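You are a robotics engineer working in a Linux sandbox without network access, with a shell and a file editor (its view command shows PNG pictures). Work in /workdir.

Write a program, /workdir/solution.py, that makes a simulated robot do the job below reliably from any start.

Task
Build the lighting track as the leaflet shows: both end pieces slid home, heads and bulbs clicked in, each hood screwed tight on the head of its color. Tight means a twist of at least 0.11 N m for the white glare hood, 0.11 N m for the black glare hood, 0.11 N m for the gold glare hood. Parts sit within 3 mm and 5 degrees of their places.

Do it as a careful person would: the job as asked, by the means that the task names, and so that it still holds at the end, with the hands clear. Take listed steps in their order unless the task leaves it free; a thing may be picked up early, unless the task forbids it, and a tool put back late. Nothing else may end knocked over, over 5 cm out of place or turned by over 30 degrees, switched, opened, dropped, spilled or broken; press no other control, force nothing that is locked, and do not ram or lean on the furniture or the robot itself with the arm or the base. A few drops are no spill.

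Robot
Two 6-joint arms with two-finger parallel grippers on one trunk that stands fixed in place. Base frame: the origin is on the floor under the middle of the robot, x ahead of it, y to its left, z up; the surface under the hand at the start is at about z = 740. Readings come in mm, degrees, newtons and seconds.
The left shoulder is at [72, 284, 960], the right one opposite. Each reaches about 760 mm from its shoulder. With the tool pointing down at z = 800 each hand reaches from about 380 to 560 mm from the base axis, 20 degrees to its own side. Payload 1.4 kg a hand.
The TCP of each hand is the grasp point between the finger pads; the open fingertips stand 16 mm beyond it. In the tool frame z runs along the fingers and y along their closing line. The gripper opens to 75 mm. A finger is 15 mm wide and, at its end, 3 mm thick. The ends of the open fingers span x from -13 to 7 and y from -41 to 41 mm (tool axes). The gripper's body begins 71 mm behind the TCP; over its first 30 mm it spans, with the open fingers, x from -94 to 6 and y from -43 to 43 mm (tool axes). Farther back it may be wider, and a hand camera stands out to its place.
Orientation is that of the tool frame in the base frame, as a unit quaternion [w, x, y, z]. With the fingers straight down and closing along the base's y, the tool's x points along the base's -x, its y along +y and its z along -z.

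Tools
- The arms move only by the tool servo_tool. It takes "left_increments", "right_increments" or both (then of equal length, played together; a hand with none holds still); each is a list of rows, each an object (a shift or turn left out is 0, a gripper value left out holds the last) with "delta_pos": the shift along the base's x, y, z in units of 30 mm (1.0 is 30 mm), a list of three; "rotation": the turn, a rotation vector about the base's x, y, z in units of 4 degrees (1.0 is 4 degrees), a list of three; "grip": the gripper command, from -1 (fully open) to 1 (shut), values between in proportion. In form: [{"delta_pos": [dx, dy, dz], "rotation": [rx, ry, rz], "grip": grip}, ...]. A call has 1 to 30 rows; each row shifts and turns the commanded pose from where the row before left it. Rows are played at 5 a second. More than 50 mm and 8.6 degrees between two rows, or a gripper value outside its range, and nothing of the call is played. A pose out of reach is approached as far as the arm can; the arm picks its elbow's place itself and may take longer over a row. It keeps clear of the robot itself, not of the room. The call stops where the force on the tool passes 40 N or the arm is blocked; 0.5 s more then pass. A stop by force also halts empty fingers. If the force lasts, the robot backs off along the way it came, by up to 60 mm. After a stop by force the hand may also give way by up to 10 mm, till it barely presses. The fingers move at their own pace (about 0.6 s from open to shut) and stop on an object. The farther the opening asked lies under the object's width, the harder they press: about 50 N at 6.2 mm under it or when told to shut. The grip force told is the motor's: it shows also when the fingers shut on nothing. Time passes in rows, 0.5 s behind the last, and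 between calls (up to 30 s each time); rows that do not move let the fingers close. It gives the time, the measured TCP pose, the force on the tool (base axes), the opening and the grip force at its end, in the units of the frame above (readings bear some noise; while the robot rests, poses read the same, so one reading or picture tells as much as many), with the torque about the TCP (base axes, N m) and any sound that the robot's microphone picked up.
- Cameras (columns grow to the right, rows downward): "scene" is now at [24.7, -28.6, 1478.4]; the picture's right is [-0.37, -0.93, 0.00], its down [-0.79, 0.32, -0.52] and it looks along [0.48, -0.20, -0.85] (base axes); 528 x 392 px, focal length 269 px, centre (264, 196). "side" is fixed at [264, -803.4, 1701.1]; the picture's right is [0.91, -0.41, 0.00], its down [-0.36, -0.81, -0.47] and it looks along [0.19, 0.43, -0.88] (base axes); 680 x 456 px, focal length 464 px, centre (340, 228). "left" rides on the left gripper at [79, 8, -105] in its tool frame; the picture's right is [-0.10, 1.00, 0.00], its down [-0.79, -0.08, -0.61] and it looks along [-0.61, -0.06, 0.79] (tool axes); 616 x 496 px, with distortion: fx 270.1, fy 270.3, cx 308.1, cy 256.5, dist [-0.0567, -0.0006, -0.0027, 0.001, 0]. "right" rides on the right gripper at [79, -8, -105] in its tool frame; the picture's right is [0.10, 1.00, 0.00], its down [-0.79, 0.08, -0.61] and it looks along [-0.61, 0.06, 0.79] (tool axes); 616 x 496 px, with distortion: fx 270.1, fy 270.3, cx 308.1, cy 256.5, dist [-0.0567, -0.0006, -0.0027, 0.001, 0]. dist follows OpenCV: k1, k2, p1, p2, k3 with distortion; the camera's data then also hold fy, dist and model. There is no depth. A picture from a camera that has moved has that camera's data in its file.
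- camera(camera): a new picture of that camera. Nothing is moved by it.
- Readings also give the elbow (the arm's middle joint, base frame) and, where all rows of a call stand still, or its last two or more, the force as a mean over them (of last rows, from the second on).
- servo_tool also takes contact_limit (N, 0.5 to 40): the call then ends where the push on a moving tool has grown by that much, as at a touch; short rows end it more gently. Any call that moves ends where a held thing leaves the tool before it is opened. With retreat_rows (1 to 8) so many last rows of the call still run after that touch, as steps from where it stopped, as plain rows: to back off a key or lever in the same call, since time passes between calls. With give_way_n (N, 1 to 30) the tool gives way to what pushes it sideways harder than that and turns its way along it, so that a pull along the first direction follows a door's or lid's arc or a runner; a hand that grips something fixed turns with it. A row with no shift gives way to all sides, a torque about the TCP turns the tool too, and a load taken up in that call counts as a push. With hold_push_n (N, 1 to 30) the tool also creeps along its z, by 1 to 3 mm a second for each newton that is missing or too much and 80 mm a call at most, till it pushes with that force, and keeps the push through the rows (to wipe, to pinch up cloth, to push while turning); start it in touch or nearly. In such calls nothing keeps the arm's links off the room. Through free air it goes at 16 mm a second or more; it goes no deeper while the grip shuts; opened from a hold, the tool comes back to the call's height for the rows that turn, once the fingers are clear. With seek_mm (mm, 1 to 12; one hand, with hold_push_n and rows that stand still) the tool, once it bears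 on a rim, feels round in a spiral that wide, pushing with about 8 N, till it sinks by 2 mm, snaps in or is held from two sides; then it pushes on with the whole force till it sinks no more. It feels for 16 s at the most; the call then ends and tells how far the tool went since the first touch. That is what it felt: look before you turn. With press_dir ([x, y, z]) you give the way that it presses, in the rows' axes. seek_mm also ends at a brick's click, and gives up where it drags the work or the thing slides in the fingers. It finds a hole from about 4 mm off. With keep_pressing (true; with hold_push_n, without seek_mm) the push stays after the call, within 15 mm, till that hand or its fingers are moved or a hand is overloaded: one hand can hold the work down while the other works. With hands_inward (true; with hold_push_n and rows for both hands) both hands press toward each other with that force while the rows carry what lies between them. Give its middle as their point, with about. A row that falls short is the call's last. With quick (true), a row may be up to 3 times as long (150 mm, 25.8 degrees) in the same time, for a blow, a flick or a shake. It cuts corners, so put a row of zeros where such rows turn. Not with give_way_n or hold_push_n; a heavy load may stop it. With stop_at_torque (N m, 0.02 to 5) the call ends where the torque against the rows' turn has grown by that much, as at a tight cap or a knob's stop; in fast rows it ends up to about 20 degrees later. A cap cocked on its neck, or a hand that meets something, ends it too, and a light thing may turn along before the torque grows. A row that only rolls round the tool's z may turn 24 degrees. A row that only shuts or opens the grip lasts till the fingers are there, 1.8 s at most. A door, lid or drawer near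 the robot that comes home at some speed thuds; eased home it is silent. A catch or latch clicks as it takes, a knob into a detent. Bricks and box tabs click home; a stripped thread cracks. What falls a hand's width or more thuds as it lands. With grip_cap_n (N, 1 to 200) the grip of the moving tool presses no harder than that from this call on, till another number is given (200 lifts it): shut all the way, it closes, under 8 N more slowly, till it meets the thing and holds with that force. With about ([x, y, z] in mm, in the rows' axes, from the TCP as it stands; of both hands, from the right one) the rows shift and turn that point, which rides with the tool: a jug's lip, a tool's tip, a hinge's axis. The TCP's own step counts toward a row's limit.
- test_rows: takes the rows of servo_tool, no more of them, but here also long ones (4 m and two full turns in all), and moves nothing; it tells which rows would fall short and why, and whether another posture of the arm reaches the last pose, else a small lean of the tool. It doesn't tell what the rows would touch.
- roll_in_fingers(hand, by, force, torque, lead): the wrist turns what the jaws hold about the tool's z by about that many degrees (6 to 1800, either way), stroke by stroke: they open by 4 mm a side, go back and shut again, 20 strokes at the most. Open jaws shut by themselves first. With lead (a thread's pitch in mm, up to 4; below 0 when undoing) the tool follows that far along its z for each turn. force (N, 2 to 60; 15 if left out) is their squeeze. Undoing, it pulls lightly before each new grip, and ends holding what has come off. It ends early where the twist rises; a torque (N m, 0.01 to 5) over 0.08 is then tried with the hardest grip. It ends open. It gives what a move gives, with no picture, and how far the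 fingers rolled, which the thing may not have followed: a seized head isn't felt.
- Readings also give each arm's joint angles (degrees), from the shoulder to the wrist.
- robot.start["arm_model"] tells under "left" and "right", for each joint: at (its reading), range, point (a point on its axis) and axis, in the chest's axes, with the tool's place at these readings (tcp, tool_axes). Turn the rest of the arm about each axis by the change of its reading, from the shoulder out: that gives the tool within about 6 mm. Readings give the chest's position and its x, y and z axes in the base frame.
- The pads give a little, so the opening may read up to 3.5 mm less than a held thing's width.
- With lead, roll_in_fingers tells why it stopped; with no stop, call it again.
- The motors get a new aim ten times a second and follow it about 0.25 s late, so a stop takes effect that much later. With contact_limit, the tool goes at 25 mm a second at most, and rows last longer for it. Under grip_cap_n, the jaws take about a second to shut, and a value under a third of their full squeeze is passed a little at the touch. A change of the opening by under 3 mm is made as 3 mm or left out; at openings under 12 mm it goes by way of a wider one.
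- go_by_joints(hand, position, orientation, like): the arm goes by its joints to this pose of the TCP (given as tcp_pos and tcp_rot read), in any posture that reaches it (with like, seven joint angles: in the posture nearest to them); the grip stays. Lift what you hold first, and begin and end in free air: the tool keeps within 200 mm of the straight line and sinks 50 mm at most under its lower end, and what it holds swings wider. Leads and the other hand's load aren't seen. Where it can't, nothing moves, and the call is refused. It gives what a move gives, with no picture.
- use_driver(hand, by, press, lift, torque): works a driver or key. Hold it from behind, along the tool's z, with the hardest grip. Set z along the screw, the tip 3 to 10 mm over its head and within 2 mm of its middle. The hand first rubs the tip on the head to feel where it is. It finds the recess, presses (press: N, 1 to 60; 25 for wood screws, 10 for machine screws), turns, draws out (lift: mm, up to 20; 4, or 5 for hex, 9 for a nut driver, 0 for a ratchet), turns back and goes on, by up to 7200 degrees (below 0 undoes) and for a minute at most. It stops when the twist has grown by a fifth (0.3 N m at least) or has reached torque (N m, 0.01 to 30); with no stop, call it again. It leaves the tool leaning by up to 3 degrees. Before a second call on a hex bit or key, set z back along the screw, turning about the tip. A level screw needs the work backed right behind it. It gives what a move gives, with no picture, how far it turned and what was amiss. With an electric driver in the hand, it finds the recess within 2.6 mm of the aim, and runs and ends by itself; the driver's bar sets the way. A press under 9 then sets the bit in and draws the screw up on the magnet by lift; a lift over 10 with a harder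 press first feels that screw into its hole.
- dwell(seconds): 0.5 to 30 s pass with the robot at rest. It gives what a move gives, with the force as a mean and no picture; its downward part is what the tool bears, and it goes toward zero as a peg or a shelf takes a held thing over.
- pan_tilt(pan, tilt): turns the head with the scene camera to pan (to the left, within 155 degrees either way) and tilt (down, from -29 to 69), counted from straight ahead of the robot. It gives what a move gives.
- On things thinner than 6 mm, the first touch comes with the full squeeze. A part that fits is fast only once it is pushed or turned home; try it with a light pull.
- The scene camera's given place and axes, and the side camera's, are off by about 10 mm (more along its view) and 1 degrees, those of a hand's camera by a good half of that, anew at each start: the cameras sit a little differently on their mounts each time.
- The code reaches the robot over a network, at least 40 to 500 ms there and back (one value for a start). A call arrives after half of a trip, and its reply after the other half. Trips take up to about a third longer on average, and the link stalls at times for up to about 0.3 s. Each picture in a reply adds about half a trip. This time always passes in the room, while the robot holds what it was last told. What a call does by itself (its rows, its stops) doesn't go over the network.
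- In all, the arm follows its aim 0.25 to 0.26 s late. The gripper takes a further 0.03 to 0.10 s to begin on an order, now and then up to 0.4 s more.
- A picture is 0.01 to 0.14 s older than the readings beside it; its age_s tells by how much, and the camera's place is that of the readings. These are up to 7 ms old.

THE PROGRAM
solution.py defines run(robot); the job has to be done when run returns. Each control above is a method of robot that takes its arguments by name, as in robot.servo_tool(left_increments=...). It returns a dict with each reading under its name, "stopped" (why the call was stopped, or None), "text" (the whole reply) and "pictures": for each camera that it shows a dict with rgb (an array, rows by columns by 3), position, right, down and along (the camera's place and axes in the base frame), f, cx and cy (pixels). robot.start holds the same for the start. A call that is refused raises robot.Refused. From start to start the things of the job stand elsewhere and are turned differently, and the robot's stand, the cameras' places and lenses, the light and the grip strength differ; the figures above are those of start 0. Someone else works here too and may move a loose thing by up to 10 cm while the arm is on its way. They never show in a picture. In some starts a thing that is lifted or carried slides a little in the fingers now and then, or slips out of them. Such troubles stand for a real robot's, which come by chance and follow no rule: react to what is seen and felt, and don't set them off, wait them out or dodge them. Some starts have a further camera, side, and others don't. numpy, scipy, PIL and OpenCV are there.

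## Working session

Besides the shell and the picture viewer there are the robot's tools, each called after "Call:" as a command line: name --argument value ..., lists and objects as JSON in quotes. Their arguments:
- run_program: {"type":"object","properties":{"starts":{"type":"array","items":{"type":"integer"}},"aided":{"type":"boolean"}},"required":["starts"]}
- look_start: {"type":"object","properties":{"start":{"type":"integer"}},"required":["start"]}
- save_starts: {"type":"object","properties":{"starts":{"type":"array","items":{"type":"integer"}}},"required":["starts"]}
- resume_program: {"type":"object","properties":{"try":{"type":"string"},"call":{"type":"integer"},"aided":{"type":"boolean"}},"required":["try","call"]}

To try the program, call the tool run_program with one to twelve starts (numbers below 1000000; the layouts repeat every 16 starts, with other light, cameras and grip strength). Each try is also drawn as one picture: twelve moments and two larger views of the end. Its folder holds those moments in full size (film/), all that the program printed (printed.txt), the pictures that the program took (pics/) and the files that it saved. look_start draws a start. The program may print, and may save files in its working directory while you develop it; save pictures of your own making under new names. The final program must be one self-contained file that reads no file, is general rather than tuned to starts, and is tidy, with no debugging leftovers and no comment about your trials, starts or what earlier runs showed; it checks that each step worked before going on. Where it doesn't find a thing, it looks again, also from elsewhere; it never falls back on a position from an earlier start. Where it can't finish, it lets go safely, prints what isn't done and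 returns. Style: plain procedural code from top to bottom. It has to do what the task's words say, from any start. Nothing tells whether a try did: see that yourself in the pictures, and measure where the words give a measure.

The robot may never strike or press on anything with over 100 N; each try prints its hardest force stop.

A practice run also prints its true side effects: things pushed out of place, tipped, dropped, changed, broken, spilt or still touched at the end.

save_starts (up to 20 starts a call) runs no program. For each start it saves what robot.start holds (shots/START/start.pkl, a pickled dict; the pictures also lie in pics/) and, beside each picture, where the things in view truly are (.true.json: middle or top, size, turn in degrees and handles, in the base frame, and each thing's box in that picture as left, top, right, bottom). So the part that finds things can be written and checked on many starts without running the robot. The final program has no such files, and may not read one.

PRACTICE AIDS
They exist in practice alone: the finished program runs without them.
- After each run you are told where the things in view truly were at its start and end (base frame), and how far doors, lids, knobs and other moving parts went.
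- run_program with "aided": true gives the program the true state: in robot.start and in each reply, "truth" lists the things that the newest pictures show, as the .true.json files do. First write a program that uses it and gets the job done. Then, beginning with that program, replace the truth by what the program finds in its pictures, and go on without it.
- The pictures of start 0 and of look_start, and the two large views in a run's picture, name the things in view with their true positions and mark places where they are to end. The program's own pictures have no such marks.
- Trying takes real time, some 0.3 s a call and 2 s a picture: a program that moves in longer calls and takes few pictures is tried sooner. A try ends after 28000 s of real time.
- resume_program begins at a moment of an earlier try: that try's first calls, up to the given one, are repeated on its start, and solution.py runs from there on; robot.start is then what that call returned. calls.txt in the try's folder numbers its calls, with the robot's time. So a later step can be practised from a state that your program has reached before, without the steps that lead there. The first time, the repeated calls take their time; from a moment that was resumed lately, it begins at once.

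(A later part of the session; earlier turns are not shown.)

```bash
cd /workdir && cat src/s01*.py src/s02*.py
```

```text
"""Builds the lighting track: both end pieces, three heads, three bulbs and three hoods.

Lengths are in mm and angles in degrees. Poses are 4x4 matrices, often stacked.
The work frame has the table top at z = TABLE and is tied to the track. Each arm is
calibrated against the track through its own camera before anything is touched.
"""
import cv2
import numpy as np
from scipy import fft
from scipy.optimize import least_squares
from scipy.spatial import ConvexHull
from scipy.spatial.transform import Rotation

TABLE = 740.0
HANDS = ('left', 'right')
SIDE = {'left': 1, 'right': -1}
COLOURS = ('white', 'black', 'gold')   # order of the heads from the left, as in the leaflet
RANDOM = np.random.default_rng(0)


# ---------------------------------------------------------------- poses

def shift(x, y, z):
    x, y, z = np.broadcast_arrays(x, y, z)
    T = np.zeros(x.shape + (4, 4)) + np.eye(4)
    T[..., :3, 3] = np.stack([x, y, z], -1)
    return T


def offset(v):
    return shift(*np.moveaxis(np.asarray(v, float), -1, 0))


def turn(axis, angle):
    a = np.radians(angle)
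    i, j = (axis + 1) % 3, (axis + 2) % 3
    T = np.zeros(np.shape(a) + (4, 4)) + np.eye(4)
    T[..., i, i] = T[..., j, j] = np.cos(a)
    T[..., j, i] = np.sin(a)
    T[..., i, j] = -np.sin(a)
    return T


def rx(angle):
    return turn(0, angle)


def ry(angle):
    return turn(1, angle)


def rz(angle):
    return turn(2, angle)


def pose(R, p):
    T = offset(p)
    T[..., :3, :3] = R
    return T


def place(T):
    return T[..., :3, 3]


def inverse(T):
    R = np.swapaxes(T[..., :3, :3], -1, -2)
    return pose(R, -(R @ place(T)[..., None])[..., 0])


def apply(T, points):
    points = np.asarray(points, float)
    if points.ndim == 1:
        return T[..., :3, :3] @ points + place(T)
    return points @ np.swapaxes(T[..., :3, :3], -1, -2) + place(T)[..., None, :]


def length(v):
    return np.linalg.norm(v, axis=-1)


def unit(v):
    v = np.asarray(v, float)
    return v / np.maximum(length(v), 1e-12)[..., None]


def nudged(T, step):
    """T shifted by step[:3] and turned about its own origin by the rotation vector step[3:]."""
    step = np.asarray(step, float)
    R = Rotation.from_rotvec(np.radians(step[..., 3:]).reshape(-1, 3)).as_matrix().reshape(step.shape[:-1] + (3, 3))
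    return pose(R @ T[..., :3, :3], place(T) + step[..., :3])


def turned_about(point, rotation):
    """The motion that turns by a rotation vector about a point."""
    rotation = np.asarray(rotation, float)
    return nudged(offset(point), np.concatenate([0 * rotation, rotation], -1)) @ offset(np.negative(point))


def between(A, B):
    """The step that nudges A onto B."""
    R = B[..., :3, :3] @ np.swapaxes(A[..., :3, :3], -1, -2)
    vector = Rotation.from_matrix(R.reshape(-1, 3, 3)).as_rotvec().reshape(R.shape[:-2] + (3,))
    return np.concatenate([place(B) - place(A), np.degrees(vector)], -1)


def angle_between(a, b):
    return np.degrees(np.arccos(np.clip((unit(a) * unit(b)).sum(-1), -1, 1)))


def grid(*axes):
    """All combinations of the given values, as one flat array for each axis."""
    return [a.ravel() for a in np.meshgrid(*axes, indexing='ij')]


DOWN = ry(180)   # fingers straight down, closing along y


# ---------------------------------------------------------------- arm kinematics

JOINT_LOW = np.array([-148, -88, 20, -88, 2, -118.0])
JOINT_HIGH = np.array([173, 118, 175, 88, 178, 118.0])
WRIST_TO_TOOL = shift(-44, 0, -166.3) @ DOWN
SAG = np.array([0, 0.04, 0.1, 0.3, 1.0, 3.0])   # usual give of the joints, degrees per N m


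def shoulder(hand):
    return np.array([60, 300 * SIDE[hand], 960.0])


def arm_frames(hand, q):
    """The frames of the six joints and of the tool."""
    s, q = SIDE[hand], np.moveaxis(q, -1, 0)
    frames = [offset(shoulder(hand)) @ rz(-s * q[0])]
    for link in (shift(20, 0, 0) @ ry(q[1]), shift(0, 0, 264) @ ry(q[2] - 90), shift(245, 0, 60) @ ry(q[3] - 90),
                 shift(0, 0, -74) @ rx(s * (q[4] - 90)), rz(s * q[5]), WRIST_TO_TOOL):
        frames.append(frames[-1] @ link)
    return frames


def nominal_tool(hand, q):
    return arm_frames(hand, q)[-1]


def nominal_joints(hand, T):
    """Joint angles for a tool pose; a pose out of reach gives an elbow angle below its range."""
    s, W = SIDE[hand], T @ inverse(WRIST_TO_TOOL)
    w = place(W) - shoulder(hand)
    swing = np.degrees(np.arctan2(w[..., 1], w[..., 0]))
    M = rz(-swing) @ W
    pitch = np.arctan2(M[..., 0, 2], M[..., 2, 2])
    out = np.hypot(w[..., 0], w[..., 1]) - 20 + 74 * np.sin(pitch)
    up = w[..., 2] + 74 * np.cos(pitch)
    forearm = np.hypot(245, 60)
    bend = np.arccos(np.clip((out ** 2 + up ** 2 - 264 ** 2 - forearm ** 2) / (2 * 264 * forearm), -1, 1))
    upper = np.degrees(np.arctan2(out, up) - np.arctan2(forearm * np.sin(bend), 264 + forearm * np.cos(bend)))
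    elbow = np.degrees(bend + np.arctan2(60, 245))
    return np.stack([-s * swing, upper, elbow, np.degrees(pitch) + 180 - upper - elbow,
                     90 + s * np.degrees(np.arcsin(np.clip(-M[..., 1, 2], -1, 1))),
                     s * np.degrees(np.arctan2(M[..., 1, 0], M[..., 1, 1]))], -1)


def gravity_torques(hand, q):
    frames = arm_frames(hand, q)
    p = [place(f) for f in frames]
    masses = [(1.3, (p[1] + p[2]) / 2, 1), (1.0, (p[2] + p[3]) / 2, 2), (0.45, (p[3] + p[4]) / 2, 3),
              (0.4, p[4], 4), (0.7, apply(frames[6], [-38, 0, -95]), 5)]
    torques = []
    for j, (axis, sign) in enumerate([(2, 0), (1, 1), (1, 1), (1, 1), (0, SIDE[hand]), (2, SIDE[hand])]):
        moment = sum(9.81e-3 * kg * (centre - p[j]) for kg, centre, last in masses if last >= j)
        torques.append(sign * (moment[..., 0] * frames[j][..., 1, axis] - moment[..., 1] * frames[j][..., 0, axis]))
    return np.stack(torques, -1)


# An arm's errors: its base (0:6), its joints' zeros (6:12), their give (12:18) and its camera's mount (18:24).

def arm_base(hand, errors):
    T = offset(shoulder(hand))
    return nudged(T, errors[..., :6]) @ inverse(T)


def true_tool(hand, q, errors):
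    bent = q + errors[..., 6:12] + (SAG + errors[..., 12:18]) * gravity_torques(hand, q)
    return arm_base(hand, errors) @ nominal_tool(hand, bent)


def true_joints(hand, T, errors):
    """The joint readings at which the tool truly stands at T."""
    bent = nominal_joints(hand, inverse(arm_base(hand, errors)) @ T)
    q = bent - errors[6:12]
    q = q - (SAG + errors[12:18]) * gravity_torques(hand, q)
    q[..., 2] = np.where(bent[..., 2] < JOINT_LOW[2], 0, q[..., 2])
    return q


def camera_mount(hand, errors):
    s = SIDE[hand]
    axes = [[-0.0975 * s, -0.7885, -0.6073], [0.9952, -0.0772 * s, -0.0595 * s], [0, -0.6102, 0.7922]]
    return nudged(pose(Rotation.from_matrix(axes).as_matrix(), [78.9, 8 * s, -104.5]), errors[..., 18:24])


def joint_margin(q):
    return np.minimum(q - JOINT_LOW, JOINT_HIGH - q).min(-1)


def jacobian(hand, q):
    """How the tool shifts (mm) and turns (degrees) for each degree of each joint; a column for each joint."""
    return between(nominal_tool(hand, q), nominal_tool(hand, q + 0.01 * np.eye(6))).T / 0.01


def joint_torques(hand, q, force, torque=(0, 0, 0)):
    """The joints' torques (N m) that make the tool bear on something with this force (N) and torque (N m)."""
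    return np.r_[np.degrees(force) / 1000, torque] @ jacobian(hand, q)


# ---------------------------------------------------------------- shapes
# A model is a list of convex solids and flat marks. Each row of its edges holds a point,
# the edge's direction, the normals of the two faces that meet there, and their rounding.

EDGE_STEP = 3.0
UP = (0, 0, 1.0)


def line_edge(a, b, n1, n2, rounding=0.0, step=EDGE_STEP):
    a, b = np.asarray(a, float), np.asarray(b, float)
    count = max(2, int(length(b - a) / step))
    t = (np.arange(count)[:, None] + 0.5) / count
    return np.hstack([a + t * (b - a), np.tile(np.r_[unit(b - a), n1, n2, rounding], (count, 1))])


def ring_edge(r, z, n1, n2, x=0.0):
    a = np.linspace(0, 2 * np.pi, max(8, int(2 * np.pi * r / EDGE_STEP)), endpoint=False)
    c, s, one = np.cos(a), np.sin(a), np.ones(len(a))
    return np.c_[x + r * c, r * s, z * one, -s, c, 0 * one,
                 n1[0] * c, n1[0] * s, n1[1] * one, n2[0] * c, n2[0] * s, n2[1] * one, 0 * one]


def box(x0, x1, y0, y1, z0, z1, tone, rounding=0.0, step=EDGE_STEP):
    ends = np.array([[x0, y0, z0], [x1, y1, z1]], float)
    core = ends + [[rounding], [-rounding]]
    edges = []
    for k, u, v in zip(*grid((0, 1, 2), (0, 1), (0, 1))):
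        i, j = (k + 1) % 3, (k + 2) % 3
        line = core.copy()
        line[:, i], line[:, j] = core[u, i], core[v, j]
        edges.append(line_edge(*line, np.eye(3)[i] * (2 * u - 1), np.eye(3)[j] * (2 * v - 1), rounding, step))
    planes = np.c_[np.vstack([-np.eye(3), np.eye(3)]), np.r_[-ends[0], ends[1]] - 0.4 * rounding]
    return dict(edges=np.vstack(edges), hull=np.stack(grid(*ends.T), -1), planes=planes, cones=[], tone=tone)


def lathe(profile, tone):
    """A convex solid turned about z; the profile lists (radius, z) from the bottom up."""
    p = np.array(profile, float)
    d = np.diff(p, axis=0)
    normals = np.vstack([[0, -1], unit(np.c_[d[:, 1], -d[:, 0]]), [0, 1]])
    a = np.arange(16) * np.pi / 8
    c, s = np.cos(a), np.sin(a)
    planes = [np.c_[n[0] * c, n[0] * s, n[1] + 0 * c, 0.98 * n[0] * r + n[1] * z + 0 * c]
              for (r, z), n in zip(p, normals[1:-1])]
    return dict(edges=np.vstack([ring_edge(r, z, normals[i], normals[i + 1]) for i, (r, z) in enumerate(p)]),
                hull=np.vstack([np.c_[r * c, r * s, z + 0 * c] for r, z in p]),
                planes=np.vstack(planes + [[0, 0, -1, -p[0, 1]], [0, 0, 1, p[-1, 1]]]),
                cones=[np.r_[p[i], p[i + 1], normals[i + 1]] for i in range(len(d))], tone=tone)


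def wedge(corners, tone='black'):
    return dict(edges=np.zeros((0, 13)), hull=np.array(corners, float), cones=[], tone=tone,
                planes=np.unique(ConvexHull(corners).equations.round(6), axis=0) * [1, 1, 1, -1])


def slot_mark(x, y, half_x, half_y, z, tone):
    c = [(x + i * half_x, y + j * half_y, z) for i, j in ((-1, -1), (1, -1), (1, 1), (-1, 1))]
    return dict(edges=np.vstack([line_edge(c[i - 1], c[i], UP, UP) for i in range(4)]), facing=1, tone=tone)


def disc_mark(r, z, tone, x=0.0, facing=1):
    return dict(edges=ring_edge(r, z, (0, facing), (0, facing), x), facing=facing, tone=tone)


def model(solids, marks=()):
    hull = np.vstack([s['hull'] for s in solids])
    return dict(solids=solids, marks=marks, hull=hull, radius=length(hull).max(),
                edges=np.vstack([s['edges'] for s in [*solids, *marks]]),
                cones=np.array([c for s in solids for c in s['cones']]).reshape(-1, 6),
                planes=np.vstack([s['planes'] for s in solids]),
                first=np.cumsum([0] + [len(s['planes']) for s in solids[:-1]]))


TRACK_TOP, BOARD_TOP, TRACK_HALF, SLOT_PITCH = 32.0, 12.0, 190.0, 110.0


def make_model(kind, colour='white'):
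    if kind == 'track':
        return model([box(-37.5, 37.5, -280, 280, 0, BOARD_TOP, 'wood', step=6),
                      box(-18, 18, -TRACK_HALF, TRACK_HALF, BOARD_TOP, TRACK_TOP, 'white', step=6)],
                     [slot_mark(0, k * SLOT_PITCH, 6.9, 25.3, TRACK_TOP, 'black') for k in (-1, 0, 1)])
    if kind == 'head block':
        return model([box(-140, 140, -30, 30, -11, 11, 'wood', step=6)],
                     [slot_mark(95 * k, 0, 26.35, 7.25, 11, 'any') for k in (-1, 0, 1)])
    if kind == 'bulb block':
        return model([box(-105, 105, -27.5, 27.5, -11, 11, 'wood', step=6)],
                     [disc_mark(10.4, 11, 'any', 80 * k) for k in (-1, 0, 1)])
    if kind == 'leaflet':
        stand = [(x, y, z) for x in (-208, 208) for y, z in ((-146, -3), (146, -3), (-63, -173))]
        return model([box(-210, 210, -148, 148, -2, 0, 'white', step=8), wedge(stand, 'white')])
    if kind == 'feed':
        return model([box(-36, 20.2, -18, 18, -13, 13, 'white', 1.5), box(20.2, 36, -14.25, 14.25, -8.3, 2.6, 'white')],
                     [disc_mark(8.9, 13, 'any', -16.1), disc_mark(3, 13.3, 'any', 8.1)])
    if kind == 'cap':
        return model([box(-3.1, 19, -18, 18, -13, 13, 'white', 1.5), box(-19, -3.1, -14.25, 14.25, -8.3, 2.6, 'white')])
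    if kind == 'head':
        return model([box(-25, 25, -5.85, 5.85, -44.5, -34, 'black'), box(-31, 31, -16.1, 16.1, -34, -13.6, colour, 2),
                      lathe([(7, -13.6), (7, 3.9)], colour), lathe([(24.8, 3.9), (29, 7.9), (29, 36.1)], colour),
                      lathe([(24.9, 36.1), (24.9, 44.5)], colour)], [disc_mark(22.8, 44.5, colour)])
    if kind == 'bulb':
        return model([lathe([(9.1, -25.5), (9.1, -11.3)], 'white'), lathe([(9.5, -11.3), (25, 10.6), (25, 25)], 'white')],
                     [disc_mark(22.5, 25, 'white'), disc_mark(6.9, 25.3, 'gold')])
    return model([lathe([(29, -23), (29, 23)], colour)], [disc_mark(22.2, 23, 'any'), disc_mark(25, -23, 'any', facing=-1)])


def gripper_model(width):
    """The fingers and the gripper's body, in the tool frame."""
    solids = [box(-94, 9, -width / 2 - 28, width / 2 + 28, -200, -56, 'black', step=200)]
    tip = [(6.6, 0, 16), (6.6, 2.6, 16), (-5, 0, 16), (-5, 2.6, 16)]
    knee = [(6.6, 0, -13), (6.6, 7.8, -13), (-29, 0, -13), (-29, 7.8, -13)]
    root = [(7, 0, -57), (7, 26, -57), (-70, 0, -57), (-70, 26, -57)]
    for s in (1, -1):
        solids += [wedge((np.array(c) + [0, width / 2, 0]) * [1, s, 1]) for c in (tip + knee, knee + root)]
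    return model(solids)


def gap(shape, points):
    """How far points (in the model's frame) lie outside the model; never more than the true distance."""
    beyond = points.astype(np.float32) @ shape['planes'][:, :3].T.astype(np.float32) - shape['planes'][:, 3].astype(np.float32)
    return np.maximum.reduceat(beyond, shape['first'], axis=-1).min(-1)


def hidden(shape, eye, points, grow=0.0):
    """Which points the model hides from the eye, all in the model's frame."""
    distance, normals = length(points - eye), shape['planes'][:, :3]
    slope = unit(points - eye) @ normals.T
    slope[abs(slope) < 1e-9] = 1e-9
    t = (shape['planes'][:, 3] + grow - normals @ eye) / slope
    enter = np.maximum.reduceat(np.where(slope < 0, t, 0), shape['first'], axis=1)
    leave = np.minimum.reduceat(np.where(slope > 0, t, 1e9), shape['first'], axis=1)
    return (enter + 1 < np.minimum(leave, distance[:, None])).any(1)


def outline(shape, eye):
    """Points and directions of the edges and contours that face the eye, in the model's frame."""
    e = shape['edges']
    n1, n2, ray = e[:, 6:9], e[:, 9:12], unit(eye - e[:, :3])
    a, b = (n1 * ray).sum(1), (n2 * ray).sum(1)
    out = unit(np.where(((a > 0) != (b > 0))[:, None], n1 * abs(b)[:, None] + n2 * abs(a)[:, None], n1 + n2))
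    rows = [np.c_[e[:, :3] + out * e[:, 12:], e[:, 3:6]][np.maximum(a, b) > 0.08]]
    for r0, z0, r1, z1, nr, nz in shape['cones']:
        cosine = (r0 - nz * (eye[2] - z0) / nr) / max(np.hypot(eye[0], eye[1]), 1e-6)
        if abs(cosine) < 0.97:
            for bearing in np.arctan2(eye[1], eye[0]) + np.array([1, -1]) * np.arccos(cosine):
                u = np.array([np.cos(bearing), np.sin(bearing), 0])
                rows.append(line_edge(r0 * u + [0, 0, z0], r1 * u + [0, 0, z1], UP, UP)[:, :6])
    rows = np.vstack(rows)
    return rows[:, :3], rows[:, 3:]
```

```bash
cd /workdir && cat src/s03*.py src/s04*.py
```

```text
# ---------------------------------------------------------------- pictures
# A thing is a dict with its name, kind, colour, model and pose T (None while it is not found).

THINGS = {}
TABLE_COLOUR = {}   # for each camera
TONES = ('white', 'black', 'gold', 'wood', 'table')


def known_things(*left_out):
    return [t for t in THINGS.values() if t['T'] is not None and not any(t is o for o in left_out)]


def project(view, points):
    """Pixels and depths of points."""
    X = (np.asarray(points, float) - place(view['T'])) @ view['T'][:3, :3]
    return view['centre'] + view['f'] * X[..., :2] / np.maximum(X[..., 2:], 1), X[..., 2]


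def ray(view, pixels):
    xy = (np.asarray(pixels, float) - view['centre']) / view['f']
    return unit(np.concatenate([xy, np.ones(xy.shape[:-1] + (1,))], -1) @ view['T'][:3, :3].T)


def on_level(view, pixels, z):
    r = ray(view, pixels)
    return place(view['T']) + r * ((z - view['T'][2, 3]) / np.minimum(r[..., 2], -0.01))[..., None]


def sample(image, pixels):
    h, w = image.shape[:2]
    u = np.clip(np.round(pixels), 0, [w - 1, h - 1]).astype(int)
    return image[u[..., 1], u[..., 0]]


def in_sight(view, points):
    pixels, depth = project(view, points)
    return (depth > 20) & sample(view['clear'], pixels)


def ramp(x, low, high):
    return np.clip(2 * (x - low) / (high - low) - 1, -1, 1)


def sort_tones(view):
    """How well each pixel suits each tone, from -100 to 100; colours count against the table's."""
    image = cv2.GaussianBlur(view['rgb'].astype(np.float32), (0, 0), 0.9) + 3
    colour = np.log(np.dstack([image[..., 0] / image[..., 1], image[..., 1] / image[..., 2], image.mean(2)]))
    if view['camera'] not in TABLE_COLOUR:
        spots = np.stack(grid(np.arange(220, 800, 8), np.arange(-700, 700, 8), TABLE), -1)
        seen = sample(colour, project(view, spots[in_sight(view, spots)])[0])
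        ruddy = seen[:, 0] - seen[:, 1]
        TABLE_COLOUR[view['camera']] = np.median(seen[ruddy > np.percentile(ruddy, 85) - 0.12], 0).astype(np.float32)
    red, yellow, light = np.moveaxis(colour - TABLE_COLOUR[view['camera']], -1, 0)
    plain = ramp(yellow, 0.2, 0.13)
    grey = np.minimum(ramp(red, -0.08, -0.16), plain)
    tones = [np.minimum(grey, ramp(light, -0.8, -0.3)),
             np.maximum(np.minimum(grey, ramp(light, 0, -0.4)), np.minimum(ramp(light, -0.9, -1.4), ramp(yellow, 0.5, 0.3))),
             ramp(yellow, 0.42, 0.62),
             np.minimum(ramp(yellow, 0.09, 0.16), ramp(yellow, 0.65, 0.5)),
             np.minimum(np.minimum(-grey, plain), ramp(light, -1.4, -0.9))]
    view['tones'] = {name: (100 * t).astype(np.int8) for name, t in zip(TONES, tones)}


def make_view(picture, camera):
    """A picture without lens distortion, with the camera's pose as the robot gives it."""
    rgb, f = np.ascontiguousarray(picture['rgb']), picture['f']
    centre = np.array([picture['cx'], picture['cy']]) - 0.5
    inside = np.ones(rgb.shape[:2], np.uint8)
    if picture.get('dist') is not None:
        lens = np.array([[f, 0, centre[0]], [0, picture['fy'], centre[1]], [0, 0, 1]])
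        centre = centre + [30, 25]
        straight = np.array([[f, 0, centre[0]], [0, f, centre[1]], [0, 0, 1]])
        maps = cv2.initUndistortRectifyMap(lens, np.array(picture['dist'], float), None, straight,
                                           (rgb.shape[1] + 60, rgb.shape[0] + 50), cv2.CV_32FC1)
        rgb = cv2.remap(rgb, *maps, cv2.INTER_CUBIC, borderMode=cv2.BORDER_REPLICATE)
        inside = cv2.remap(inside, *maps, cv2.INTER_NEAREST)
    inside = cv2.erode(inside, np.ones((7, 7), np.uint8), borderValue=0) > 0
    axes = Rotation.from_matrix(np.c_[picture['right'], picture['down'], picture['along']]).as_matrix()
    return dict(camera=camera, rgb=rgb, f=f, centre=centre, inside=inside, clear=inside, T=pose(axes, picture['position']))


def polygon(view, corners):
    """The picture of a convex body, cut off close to the camera; None if it lies behind."""
    pixels, depth = project(view, corners)
    depth = depth - 12
    if depth.min() > 0:
        return pixels
    if depth.max() <= 0:
        return None
    i, j = grid(np.nonzero(depth > 0)[0], np.nonzero(depth <= 0)[0])
    cuts = corners[i] + (corners[j] - corners[i]) * (depth[i] / (depth[i] - depth[j]))[:, None]
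    return project(view, np.vstack([corners[depth > 0], cuts]))[0]


def paint(canvas, view, shape, T, inks, origin=0.0, scale=1.0):
    """Paints a model's solids from back to front, each tone with its ink."""
    eye = (place(view['T']) - place(T)) @ T[:3, :3]
    solids = sorted(shape['solids'], key=lambda s: -abs((s['hull'][0, 2] + s['hull'][-1, 2]) / 2 - eye[2]))
    patches = [(s['hull'], s['tone']) for s in solids]
    patches += [(m['edges'][:, :3], m['tone']) for m in shape['marks'] if m['facing'] * (eye[2] - m['edges'][0, 2]) > 0]
    for corners, tone in patches:
        pixels = polygon(view, apply(T, corners))
        if pixels is not None:
            points = np.round(((pixels - origin + 0.5) * scale - 0.5) * 16).astype(np.int32)
            cv2.fillConvexPoly(canvas, cv2.convexHull(points), inks[tone], cv2.LINE_8, 4)


def mask_gripper(view):
    covered = np.zeros(view['inside'].shape, np.uint8)
    paint(covered, view, gripper_model(view['width']), view['tool'], {'black': 1})
    view['clear'] = view['inside'] & (cv2.dilate(covered, np.ones((7, 7), np.uint8)) == 0)


def evidence(view, others):
    """For each tone, how far each pixel speaks for a thing of that tone that is not one of the others."""
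    explained = np.zeros(view['clear'].shape, bool)
    for tone in TONES[:4]:
        inks = {t: int(t in (tone, 'any') or (t, tone) == ('white', 'black')) for t in (*TONES, 'any')}
        covered = np.zeros(explained.shape, np.uint8)
        for other in others:
            if any(inks[s['tone']] for s in other['model']['solids']):
                paint(covered, view, other['model'], other['T'], inks)
        explained |= (cv2.dilate(covered, np.ones((5, 5), np.uint8)) > 0) & (view['tones'][tone] > -30)
    return {tone: np.where(explained, np.float32(-0.15), view['tones'][tone] * np.float32(0.01)) * view['clear']
            for tone in TONES[:4]}


def match(view, maps, shape, poses, reach, detail=45):
    """Swings each pose about the camera by up to reach pixels to suit the picture; gives them best first, with scores."""
    tones = sorted({s['tone'] for s in [*shape['solids'], *shape['marks']]} - {'any'})
    inks = {t: tuple(float(t == name) for name in tones) for t in (*tones, 'any')}
    size = np.array(view['clear'].shape[::-1])
    pixels = project(view, apply(poses, shape['hull']))[0].reshape(-1, 2)
    low, high = np.clip(pixels.min(0) - 1, -reach, size), np.clip(pixels.max(0) + 1, 0, size + reach)
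    step = max(1, int(round((high - low).max() / detail)))
    slide, low = int(np.ceil(reach / step)), np.floor(low).astype(int)
    cells = np.maximum(np.ceil((high - low) / step).astype(int), 2)
    move = np.float32([[1, 0, slide * step - low[0]], [0, 1, slide * step - low[1]]])
    field = np.dstack([cv2.resize(cv2.warpAffine(maps[t], move, tuple((cells + 2 * slide) * step), flags=cv2.INTER_NEAREST),
                                  tuple(cells + 2 * slide), interpolation=cv2.INTER_AREA) for t in tones])
    found, scores = [], []
    for T in poses:
        canvas = np.zeros((2 * cells[1], 2 * cells[0], len(tones)), np.float32)
        paint(canvas, view, shape, T, inks, low, 2 / step)
        table = cv2.matchTemplate(field, cv2.resize(canvas, tuple(cells), interpolation=cv2.INTER_AREA), cv2.TM_CCORR)
        _, score, _, where = cv2.minMaxLoc(table)
        middle = (low + high) / 2
        target = middle + (np.array(where) - slide) * step
        eye = offset(place(view['T']))
        swing = np.degrees(np.cross(ray(view, middle), ray(view, target)))
        found.append(nudged(eye, np.r_[0, 0, 0, swing]) @ inverse(eye) @ T)
        scores.append(score * step ** 2)
    order = np.argsort(scores)[::-1]
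    return np.array(found)[order], np.array(scores)[order]


def edge_points(view, points, directions):
    """Pixels and picture normals of edge points; those seen end-on are left out."""
    pixels, depth = project(view, points)
    along = project(view, points + 0.5 * directions)[0] - pixels
    keep = length(along) * depth / view['f'] > 0.12
    return dict(X=points[keep], pixels=pixels[keep], depth=depth[keep], normal=unit(along[keep])[:, ::-1] * [1, -1])


def visible_edges(view, shape, T, others):
    eye = apply(inverse(T), place(view['T']))
    points, directions = outline(shape, eye)
    X = apply(T, points)
    keep = np.nonzero(in_sight(view, X))[0]
    if len(keep):
        keep = keep[~hidden(shape, eye, points[keep])]
    for other in others:
        back = inverse(other['T'])
        sight = place(other['T']) - place(view['T'])
        aside = length(np.cross(sight, unit(place(T) - place(view['T']))))
        if len(keep) and aside < other['model']['radius'] + shape['radius']:
            keep = keep[~hidden(other['model'], apply(back, place(view['T'])), apply(back, X[keep]), 0.3)]
    return edge_points(view, X[keep], directions[keep] @ T[:3, :3].T)


def search_edges(view, edges, reach):
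    """For each edge point, the way in pixels to the likeliest edge across it, and that edge's weight."""
    if 'smooth' not in view:
        view['smooth'] = cv2.GaussianBlur(view['rgb'].astype(np.float32), (0, 0), 0.7)
    steps = np.arange(-np.ceil(reach) - 2, np.ceil(reach) + 2.1, 0.5)
    normal = edges['normal']
    profile = 0
    for aside in (-1.3, 0, 1.3):
        line = (edges['pixels'] + aside * normal[:, ::-1] * [-1, 1])[:, None] + steps[:, None] * normal[:, None]
        profile = profile + cv2.remap(view['smooth'], line.astype(np.float32), None, cv2.INTER_LINEAR,
                                      borderMode=cv2.BORDER_REPLICATE) / 3
    slope = length(profile[:, 2:] - profile[:, :-2])
    steps, middle = steps[2:-2], slope[:, 1:-1]
    strength = middle * np.clip(np.sqrt(90 / (profile[:, 2:-2].mean(2) + 10)), 0.8, 1.6)
    peak = (middle >= slope[:, :-2]) & (middle > slope[:, 2:]) & (strength > 3.5)
    score = peak * np.minimum(strength, 25) ** 0.7 * np.exp(-0.5 * (steps / (0.6 * reach)) ** 2)
    i, j = np.arange(len(score)), score.argmax(1)
    a, b, c = slope[i, j], slope[i, j + 1], slope[i, j + 2]
    weight = (score[i, j] > 0) * np.clip(strength[i, j] / 14, 0, 1) ** 2
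    return np.where(weight > 0, steps[j] + 0.25 * (a - c) / np.minimum(a - 2 * b + c, -1e-6), 0), weight


def edge_equations(view, edges, reach, origin):
    """Normal equations for a nudge about origin that lays the edges on the picture's, and how many lie on it now."""
    if not len(edges['X']):
        return np.zeros((6, 6)), np.zeros(6), np.zeros(2)
    miss, weight = search_edges(view, edges, reach)
    hits = np.array([(np.sqrt(weight) * (abs(miss) < np.maximum(0.9, 0.8 * view['f'] / edges['depth']))).sum(), len(miss)])
    weight = weight / (1 + (miss / (0.25 * reach + 0.1)) ** 2) ** 2 * np.minimum(1, view['f'] / edges['depth'])
    xy, normal = (edges['pixels'] - view['centre']) / view['f'], edges['normal']
    pull = (np.c_[normal, -(normal * xy).sum(1)] * (view['f'] / edges['depth'])[:, None]) @ view['T'][:3, :3].T
    J = np.c_[pull, np.radians(np.cross(edges['X'] - origin, pull))]
    return J.T @ (J * weight[:, None]), J.T @ (weight * miss), hits


def fit_edges(view, shape, T, prior, stiffness, others, reaches=(6, 4, 3, 2, 2)):
    """Lays the model's edges on the picture, held towards the prior pose with the given 6x6 stiffness."""
    for reach in reaches:
        H, b, hits = edge_equations(view, visible_edges(view, shape, T, others), reach, place(T))
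        T = nudged(T, np.linalg.solve(H + stiffness, b - stiffness @ between(prior, T)))
    return dict(T=T, info=H, support=hits[0] / max(hits[1], 1), count=hits[1])


def fit_jointly(views, shape, T, stiffness, others, reaches=(7, 5, 3, 2, 2)):
    """Like fit_edges for several views, each of which may see the thing a little off, as its camera's pose is."""
    slack, prior, local = spring(1.5, 1.5, 1.5, 0.4, 0.4, 0.4), T, [T] * len(views)
    for reach in reaches:
        terms = [edge_equations(v, visible_edges(v, shape, L, others), reach, place(L)) for v, L in zip(views, local)]
        H, b, hits = (np.array(column) for column in zip(*terms))
        b = b[..., None] + H @ between(T, np.array(local))[..., None]
        give = np.linalg.inv(H + slack)
        info = (slack @ give @ H).sum(0)
        step = np.linalg.solve(info + stiffness, (slack @ give @ b).sum(0)[:, 0] - stiffness @ between(prior, T))
        local = nudged(T, (give @ (b + slack @ step[:, None]))[..., 0])
        T = nudged(T, step)
    return dict(T=T, info=info, local=local, support=hits[:, 0].sum() / max(hits[:, 1].sum(), 1), count=hits[:, 1].sum())


def spring(*spreads):
    """Stiffness for given spreads: three in mm, then three in degrees."""
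    return np.diag(1 / np.square(spreads, dtype=float))


def agreement(view, maps, shape, T):
    """The summed evidence under the model's picture, and the number of pixels that tell."""
    inks = {t: i + 1 for i, t in enumerate(TONES[:4])}
    canvas = np.zeros(view['clear'].shape, np.uint8)
    paint(canvas, view, shape, T, {**inks, 'any': 0})
    values = np.concatenate([maps[t][canvas == inks[t]] for t in inks])
    return np.array([values.sum(), (abs(values) > 0.2).sum(), len(values)])


# ---------------------------------------------------------------- calibration

ERROR_SPREAD = np.r_[20, 20, 10, 1.5, 1.5, 2, [3.0] * 6, 0.4 * SAG + 1e-3, [5.0] * 3, [0.35] * 3]
ARM = {h: dict(errors=np.zeros(24), covariance=np.diag(ERROR_SPREAD ** 2), sightings=[], fingers=None) for h in HANDS}
FINGER_EDGES = ([(6.5, 2.93, 13), (6.45, 7.45, -12), (6.6, 10.09, -19), (6.75, 23.6, -52)],
                [(-6.5, 0.1, 13), (-19.3, 0.1, -2), (-47.6, 2.06, -33)])


def true_camera(hand, q, errors):
    return true_tool(hand, q, errors) @ camera_mount(hand, errors)


def pose_view(view):
    """Gives a hand's view the pose that the arm's calibration tells."""
    hand = view['camera']
    view['tool'] = true_tool(hand, view['q'], ARM[hand]['errors'])
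    view['T'] = view['tool'] @ camera_mount(hand, ARM[hand]['errors'])
    mask_gripper(view)


def fit_fingers(view):
    """Finds where the camera sits on the hand from the outline of the open fingers."""
    hand = view['camera']
    lines = [(line_edge(a, b, UP, UP, step=2), s, s * (1 - 2 * k)) for k, edge in enumerate(FINGER_EDGES)
             for a, b in zip(edge, edge[1:]) for s in (1, -1)]
    points = np.vstack([(e[:, :3] + [0, view['width'] / 2, 0]) * [1, s, 1] for e, s, _ in lines])
    directions = np.vstack([e[:, 3:6] * [1, s, 1] * outward for e, s, outward in lines])
    nominal = camera_mount(hand, np.zeros(24))
    local = {**view, 'T': nominal}
    red = cv2.GaussianBlur(np.log(view['rgb'][..., 0] + np.float32(10)), (0, 0), 1.4)
    rise = np.dstack([cv2.Sobel(red, -1, 1, 0), cv2.Sobel(red, -1, 0, 1)]) / 8
    edges = edge_points(local, points[::2], directions[::2])
    moves = np.stack(grid(*[np.arange(-14, 14.1, 1.0)] * 3), -1)
    contrast = (sample(rise, project(local, edges['X'] - moves[:, None])[0]) * edges['normal']).sum(-1)
    local['T'] = offset(moves[np.clip(contrast, 0, 0.08).mean(1).argmax()]) @ nominal
    stiffness = spring(*ERROR_SPREAD[18:])
    for reach in (4, 3, 2, 2, 1.5):
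        H, b, hits = edge_equations(local, edge_points(local, points, directions), reach, place(local['T']))
        local['T'] = nudged(local['T'], np.linalg.solve(H + stiffness, -b - stiffness @ between(nominal, local['T'])))
    best = ARM[hand]['fingers']
    if hits[0] / hits[1] > (best['support'] if best else 0.5):
        ARM[hand]['fingers'] = dict(support=hits[0] / hits[1], step=between(nominal, local['T']),
                                    weight=whitener(H, [0.25] * 3 + [0.05] * 3))


def whitener(info, floor):
    """Weights for a pose measured with the given information, and never better than the floor."""
    covariance = np.linalg.inv(info + 1e-6 * np.eye(6)) + np.diag(np.square(floor))
    return np.linalg.inv(np.linalg.cholesky(covariance))


def solve_arm(hand):
    arm, track = ARM[hand], THINGS['track']['T']

    def misfit(errors):
        terms = [errors / ERROR_SPREAD]
        if arm['fingers']:
            terms.append(arm['fingers']['weight'] @ (errors[18:] - arm['fingers']['step']))
        if arm['sightings']:
            q, camera, seen, weight = (np.array(column) for column in zip(*arm['sightings']))
            expected = camera @ inverse(true_camera(hand, q, errors)) @ track
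            terms.append((weight @ between(seen, expected)[..., None]).ravel())
        return np.concatenate(terms)

    result = least_squares(misfit, arm['errors'], x_scale=ERROR_SPREAD, loss='soft_l1', f_scale=3)
    arm['errors'], arm['covariance'] = result.x, np.linalg.inv(result.jac.T @ result.jac)


def camera_spread(hand, q):
    """Covariance of the camera's pose at the joint angles q, as the calibration stands."""
    arm = ARM[hand]
    moved = true_camera(hand, q[..., None, :], arm['errors'] + np.diag(ERROR_SPREAD) * 0.01)
    J = between(true_camera(hand, q, arm['errors'])[..., None, :, :], moved) / (0.01 * ERROR_SPREAD[:, None])
    return np.swapaxes(J, -1, -2) @ arm['covariance'] @ J + np.diag([0.5] * 3 + [0.02] * 3)


def sight_track(view):
    """Finds the track in a hand's view and adds that to the arm's calibration."""
    hand, track = view['camera'], THINGS['track']
    spread = camera_spread(hand, view['q'])
    cameras = nudged(view['T'], RANDOM.multivariate_normal(np.zeros(6), 1.5 * spread, 60))
    poses = view['T'] @ inverse(cameras) @ track['T']
    middles = project(view, place(poses))[0]
    reach = min(3 * middles.std(0).max() + 4, 70)
    maps = evidence(view, [])
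    for shrink in (0.5, 0.25, 0.12):
        best = match(view, maps, track['model'], poses, reach, detail=110)[0][:4]
        cameras = nudged(view['T'], RANDOM.multivariate_normal(np.zeros(6), shrink ** 2 * spread, (12, 4)))
        poses, reach = np.concatenate([best, (view['T'] @ inverse(cameras) @ best).reshape(-1, 4, 4)]), reach * 0.5 + 2
    fits = [fit_edges(view, track['model'], T, T, spring(15, 15, 15, 3, 3, 3), [], (8, 6, 4, 3, 2, 2)) for T in best]
    fit = max(fits, key=lambda f: f['support'])
    if fit['support'] > 0.5 and fit['count'] > 120:
        ARM[hand]['sightings'].append((view['q'], view['T'], fit['T'], whitener(0.3 * fit['info'], [0.7] * 3 + [0.1] * 3)))
        solve_arm(hand)
        pose_view(view)
        return True
    return False


def find_track(view):
    """Finds the track on its board in the head camera's picture."""
    track = THINGS['track']
    x, y = np.meshgrid(np.arange(150, 900, 5.0), np.arange(-900, 900, 5.0))
    pixels = project(view, np.dstack([x, y, 0 * x + TABLE + 20]))[0].astype(np.float32)
    maps = evidence(view, [])
    above = np.dstack([cv2.remap(m, pixels, None, cv2.INTER_LINEAR)
                       for m in (maps['wood'], np.maximum(maps['white'], maps['black']), view['tones']['table'] * np.float32(0.01))])
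    candidates = []
    for yaw in range(-45, 46, 3):
        u, v = np.meshgrid(np.arange(-300, 301, 5.0), np.arange(-300, 301, 5.0))
        local = abs(apply(rz(-yaw), np.dstack([u, v, 0 * u])))
        rail, board, margin = ((local[..., 0] < a) & (local[..., 1] < b) for a, b in ((18, TRACK_HALF), (37.5, 280), (52, 295)))
        kernel = np.dstack([board & ~rail, 2 * rail, margin & ~board]).astype(np.float32)
        score = sum(cv2.filter2D(above[..., k], -1, kernel[..., k], borderType=cv2.BORDER_CONSTANT) for k in range(3))
        i = np.unravel_index(score.argmax(), score.shape)
        candidates.append((score[i] / kernel.sum(), x[i], y[i], yaw))
    score, x, y, yaw = max(candidates)
    if score < 0.25:
        return False
    T = shift(x, y, TABLE) @ rz(yaw)
    track['T'] = fit_edges(view, track['model'], T, T, spring(8, 8, 0.01, 0.01, 0.01, 2), [], (2, 2, 1.5))['T']
    return True
```

```bash
cd /workdir && cat src/s05*.py
```

```text
# ---------------------------------------------------------------- clearance

OPEN = 75.0
FAR = 40.0   # clearances are not told apart beyond this
CHEST = model([box(-250, 175, -430, 430, TABLE, 868, 'black', step=200)])
HAND_POINTS = {}


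def hand_points(hand, width):
    """Points on the fingers and balls round the rest of the hand: rows of x, y, z, radius in the tool frame."""
    key = (hand, round(width))
    if key not in HAND_POINTS:
        rows = []
        for z in (16, 8, 0, -10, -20, -32, -45, -58):
            back = np.interp(z, (-58, 13, 16), (-72, -6.5, -5))
            thick = np.interp(z, (-58, -13, 16), (27, 7.7, 2.6))
            for x in np.linspace(back, 6.6, int((6.6 - back) / 11) + 2):
                rows += [(x, s * (width / 2 + y), z, 0) for s in (1, -1) for y in (0, thick)]
        half = max(36, width / 2 + 18)
        rows += [(x, y, -76, 11) for x in np.linspace(-85, -2, 6) for y in np.linspace(-half, half, 7)]
        rows += [(-44, 0, z, 34) for z in (-105, -135, -165, -195)]
        rows += [(x, 4 * SIDE[hand], -114, 10) for x in (0, 15, 30, 45, 60)]
        HAND_POINTS[key] = np.array(rows)
    camera = apply(camera_mount(hand, ARM[hand]['errors']), np.stack(grid((-15, 0, 15), (-9, 0, 9), (-3, -19)), -1))
    return np.vstack([HAND_POINTS[key], np.pad(camera, ((0, 0), (0, 1)), constant_values=5)]).astype(np.float32)


def skin(shape):
    """Points all over a model, as rows of x, y, z, 0."""
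    if 'skin' not in shape:
        rows = [shape['edges'][::3, :3]]
        a = np.arange(16) * np.pi / 8
        for r0, z0, r1, z1, _, _ in shape['cones']:
            rows += [np.c_[r * np.cos(a), r * np.sin(a), z + 0 * a] for r, z in np.linspace((r0, z0), (r1, z1), 4)[1:-1]]
        shape['skin'] = np.pad(np.vstack(rows), ((0, 0), (0, 1))).astype(np.float32)
    return shape['skin']


def room(poses, balls, obstacles, floor=TABLE):
    """For each pose, the least clearance of the balls that ride on it from the floor and from the obstacles."""
    points, radii = balls[:, :3], balls[:, 3]
    least = np.minimum((poses[:, 2, :3] @ points.T - radii).min(1) + poses[:, 2, 3] - floor, FAR)
    extent = (length(points) + radii).max()
    for obstacle in obstacles:
        hull, local = obstacle['model']['hull'], inverse(obstacle['T']) @ poses
        middle, half = (hull.max(0) + hull.min(0)) / 2, (hull.max(0) - hull.min(0)) / 2
        near = np.nonzero((least > -15) & (length(np.maximum(abs(place(local) - middle) - half, 0)) < extent + FAR))[0]
        for first in range(0, len(near), 500):
            rows = near[first:first + 500]
            X = apply(local[rows], points)
            i, j = np.nonzero((abs(X - middle) - half).max(-1) - radii < least[rows, None])
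            if len(i):
                np.minimum.at(least, rows[i], gap(obstacle['model'], X[i, j]) - radii[j])
    return least


def obstacles_for(hand, *left_out):
    return known_things(*left_out) + [dict(model=CHEST, T=arm_base(hand, ARM[hand]['errors']))]


def arm_room(hand, q):
    """For each row of joint angles, the clearance of the hand, its load and the wrist: from things, and from the cruising level."""
    arm = ARM[hand]
    balls, load = hand_points(hand, width_of(hand)), arm['load']
    if load:
        carried = skin(load['model']).copy()
        carried[:, :3] = apply(arm['hold'], carried[:, :3])
        balls = np.vstack([balls, carried])
    bodies = [(true_tool(hand, q, arm['errors']), balls),
              (arm_base(hand, arm['errors']) @ arm_frames(hand, q)[3], np.array([[0, 0, 0, 45.0], [0, 0, -60, 40]]))]
    return np.min([[room(*body, obstacles_for(hand, load)), room(*body, [], CRUISE)] for body in bodies], 0).T


# ---------------------------------------------------------------- moving

ROBOT = {}
FRICTION = np.array([0.08, 0.22, 0.12, 0.5, 0.55, 0.45])   # how far each joint trails its aim
STIFFNESS = np.array([5.3, 5.3, 5.2, 0.245, 0.195, 0.17])   # N m for each degree that it is held behind its aim
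CRUISE = TABLE + 62   # journeys pass above every loose part


class Setback(Exception):
    """A step did not work out and has to be planned anew."""


def command(name, **arguments):
    try:
        reply = getattr(ROBOT['robot'], name)(**arguments)
    except ROBOT['robot'].Refused as refusal:
        raise Setback(f'{name} was refused: {refusal}') from None
    if 'left_tcp_pos' in reply:
        ROBOT['reading'] = reply
    return reply


def joints_of(hand):
    """The joint angles, worked out from the tool's reading, which is the finer one."""
    reading = ROBOT['reading']
    w, x, y, z = reading[hand + '_tcp_rot']
    told = np.delete(np.array(reading[hand + '_joint angles'], float), 2)
    q = nominal_joints(hand, pose(Rotation.from_quat([x, y, z, w]).as_matrix(), reading[hand + '_tcp_pos']))
    return q if abs(q - told).max() < 0.5 else told


def width_of(hand):
    return float(ROBOT['reading'][hand + '_width'])


def tool_of(hand):
    return true_tool(hand, joints_of(hand), ARM[hand]['errors'])


def joints_for(hand, T):
    return true_joints(hand, T, ARM[hand]['errors'])


def rows_for(poses):
    steps = between(poses[:-1], poses[1:])
    return [{'delta_pos': (s[:3] / 30).tolist(), 'rotation': (s[3:] / 4).tolist()} for s in steps]


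def send(hand, aims, rest=1, **options):
    """Takes the joints' aims through the given rows. Gives the last reply."""
    arm = ARM[hand]
    aims = np.vstack([joints_of(hand) + arm['lag'], aims] + [aims[-1]] * rest)
    rows = rows_for(nominal_tool(hand, aims))
    for first in range(0, len(rows), 30):
        reply = command('servo_tool', **{hand + '_increments': rows[first:first + 30]}, **options)
        arm['heard'] += str(reply.get('heard') or '')
        if reply['stopped']:
            break
    arm['lag'] = np.zeros(6) if reply['stopped'] else aims[-1] - joints_of(hand)
    check_load(hand)
    return reply


def check_load(hand):
    """Makes sure that the fingers still stand apart by what they took."""
    arm = ARM[hand]
    thing = arm['load']
    if thing and width_of(hand) < 0.6 * arm['span']:
        thing['T'] = tool_of(hand) @ arm['hold']
        arm.update(load=None, hold=None)
        lose(thing)
        raise Setback(f'the {thing["name"]} slipped out of the fingers')


def play(hand, path, rest=1, **options):
    """Follows rows of joint angles through free air, aiming ahead by the joints' friction."""
    lag, aims = ARM[hand]['lag'], []
    for step, target in zip(np.diff(np.vstack([joints_of(hand), path]), axis=0), path):
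        change = np.where(abs(step) > 0.004, np.sign(step) * FRICTION, np.clip(lag, -FRICTION, FRICTION)) - lag
        lag = lag + np.sign(change) * np.minimum(abs(change), np.maximum(0.55 * FRICTION, 0.3 * abs(change)))
        aims.append(target + lag)
    reply = send(hand, aims, rest, **options)
    ARM[hand]['lag'] = np.clip(ARM[hand]['lag'], -FRICTION, FRICTION)
    return reply


def paced(hand, waypoints, pace):
    """Rows along a line through joint waypoints, eased in and out, at up to pace mm a row."""
    dense = np.vstack([waypoints[:1]] + [np.linspace(a, b, 13)[1:] for a, b in zip(waypoints, waypoints[1:])])
    poses = nominal_tool(hand, dense)
    steps = between(poses[:-1], poses[1:])
    effort = np.r_[0, np.cumsum(np.maximum(length(steps[:, :3]), 5.6 * length(steps[:, 3:])) + 1e-9)]
    count = int(np.ceil(effort[-1] / pace)) + 3
    speeds = np.minimum(np.minimum(np.arange(count) + 1, np.arange(count, 0, -1) * 0.6), 2)
    speeds = speeds if speeds.max() / speeds.sum() * effort[-1] <= pace * 1.1 else np.ones(count)
    marks = np.cumsum(speeds) / speeds.sum() * effort[-1]
    return np.stack([np.interp(marks, effort, column) for column in dense.T], -1)


def line_to(hand, T):
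    """Joint waypoints of the straight way from where the tool is to T."""
    start = tool_of(hand)
    step = between(start, T)
    count = int(max(length(step[:3]) / 15, length(step[3:]) / 4)) + 2
    waypoints = joints_for(hand, nudged(start, np.linspace(0, 1, count)[:, None] * step))
    if joint_margin(waypoints[1:]).min() < 0.7:
        raise Setback('a pose is out of reach')
    return waypoints


def move_straight(hand, T, pace=20.0, **options):
    return play(hand, paced(hand, line_to(hand, T), pace), **options)


def settle(hand, T, tolerance=1.0):
    """Trims the tool onto T."""
    for _ in range(4):
        miss = between(tool_of(hand), T)
        if length(miss[:3]) < tolerance and length(miss[3:]) < 0.6 * tolerance:
            return
        move_straight(hand, T, 5)


def pressing_aim(hand, T, force):
    """Joint aims beyond the pose T, at which the tool stands at T if it meets this force."""
    q = joints_for(hand, T)
    if joint_margin(q) < 0:
        raise Setback('a pose is out of reach')
    return q + joint_torques(hand, q, force) * (1 / STIFFNESS + SAG + ARM[hand]['errors'][12:18])


def bear(hand, T, force, rows=4):
    """Lets the tool bear on the work at T with this force (N), without its soft wrist turning aside."""
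    start, aim = joints_of(hand) + ARM[hand]['lag'], pressing_aim(hand, T, force)
    step = between(nominal_tool(hand, start), nominal_tool(hand, aim))
    rows = max(rows, int(length(step[:3]) / 20) + 1, int(length(step[3:]) / 4) + 1)
    return send(hand, np.linspace(start, aim, rows + 1)[1:])


def bear_along(hand, poses, force):
    """Like bear for a row of poses from the present one on, aiming ahead by the joints' friction."""
    aims = np.array([pressing_aim(hand, T, force) for T in poses])
    return send(hand, aims[1:] + FRICTION * np.clip(np.diff(aims, axis=0) / 0.3, -1, 1))


def loaded_tool(hand):
    """The tool's pose, allowing for how the joints give under what it bears on."""
    arm = ARM[hand]
    torques = STIFFNESS * (arm['lag'] - np.clip(arm['lag'], -FRICTION, FRICTION))
    return true_tool(hand, joints_of(hand) - (SAG + arm['errors'][12:18]) * torques, arm['errors'])


def route(hand, goal):
    """Joint waypoints to the goal that keep the hand and its load clear, or None."""
    start = joints_of(hand)
    ends = arm_room(hand, np.array([start, goal])) - [2, 5]

    def spare(waypoints, slope):
        dense = np.vstack([np.linspace(a, b, int(abs(b - a).max() / 2.5) + 2) for a, b in zip(waypoints, waypoints[1:])])
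        tips = place(nominal_tool(hand, dense))
        wanted = np.minimum(ends[0] + slope * length(tips - tips[0])[:, None], ends[1] + slope * length(tips - tips[-1])[:, None])
        return (arm_room(hand, dense) - np.minimum(wanted, 22)).min()

    def raised(q, height):
        T = true_tool(hand, q, ARM[hand]['errors'])
        inward = unit((shoulder(hand) - place(T)) * [1, 1, 0])
        options = joints_for(hand, offset(np.array([0, 0, height]) + np.arange(0, 1.6, 0.3)[:, None] * height * inward) @ T)
        return options[np.argmax(np.minimum(joint_margin(options), 3))]

    tries = [[start, goal]]
    for height in (30, 60, 100, 150):
        tries += [[start, raised((start + goal) / 2, height), goal], [start, raised(start, height), raised(goal, height), goal]]
    for height in (40, 90) * 20:
        via = raised(np.clip((start + goal) / 2 + RANDOM.normal(0, 18, 6), JOINT_LOW + 8, JOINT_HIGH - 8), 100)
        tries.append([start, raised(start, height), via, raised(goal, height), goal])
    for slope in (0.15, 0.03):
        for waypoints in map(np.array, tries):
            if joint_margin(waypoints[1:]).min() > 1 and spare(waypoints, slope) >= 0:
                return waypoints
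    return None


def travel(hand, goal):
    """Takes the hand to the joint angles by a clear way, with the other hand parked."""
    other = HANDS[hand == 'left']
    if not ARM[other]['parked'] and not ARM[hand].get('parking'):
        park(other)
    ARM[hand]['parked'] = False
    for _ in range(3):
        waypoints = route(hand, goal)
        if waypoints is None:
            raise Setback('no clear way')
        reply = play(hand, paced(hand, waypoints, 30 if ARM[hand]['load'] else 40), rest=2)
        if ARM[hand]['load'] and reply['stopped']:
            raise Setback(f'stopped on the way: {reply["stopped"]}')
        if abs(joints_of(hand) - goal).max() < 2.5:
            return
    raise Setback('the arm does not get there')


def park(hand):
    """Swings the arm out to its own side, clear of the other arm and of the head camera's sight."""
    ARM[hand]['parking'] = True
    try:
        travel(hand, nominal_joints(hand, shift(150, 580 * SIDE[hand], 1010) @ rz(72 * SIDE[hand]) @ DOWN))
    finally:
        ARM[hand]['parking'] = False
    ARM[hand]['parked'] = True


def set_grip(hand, width):
    grip = float(np.clip(1 - 2 * width / OPEN, -1, 1))
    command('servo_tool', **{hand + '_increments': [{'grip': grip}]})


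def look(hand):
    view = make_view(command('camera', camera=hand)['pictures'][hand], hand)
    view.update(q=joints_of(hand), width=width_of(hand))
    pose_view(view)
    sort_tones(view)
    return view


def look_from_head(pan=0):
    command('pan_tilt', pan=pan, tilt=55)
    view = make_view(command('camera', camera='scene')['pictures']['scene'], 'scene')
    covered = np.zeros(view['inside'].shape, np.uint8)
    paint(covered, view, CHEST, np.eye(4), {'black': 1})
    view['clear'] = view['inside'] & (covered == 0)
    sort_tones(view)
    return view
```

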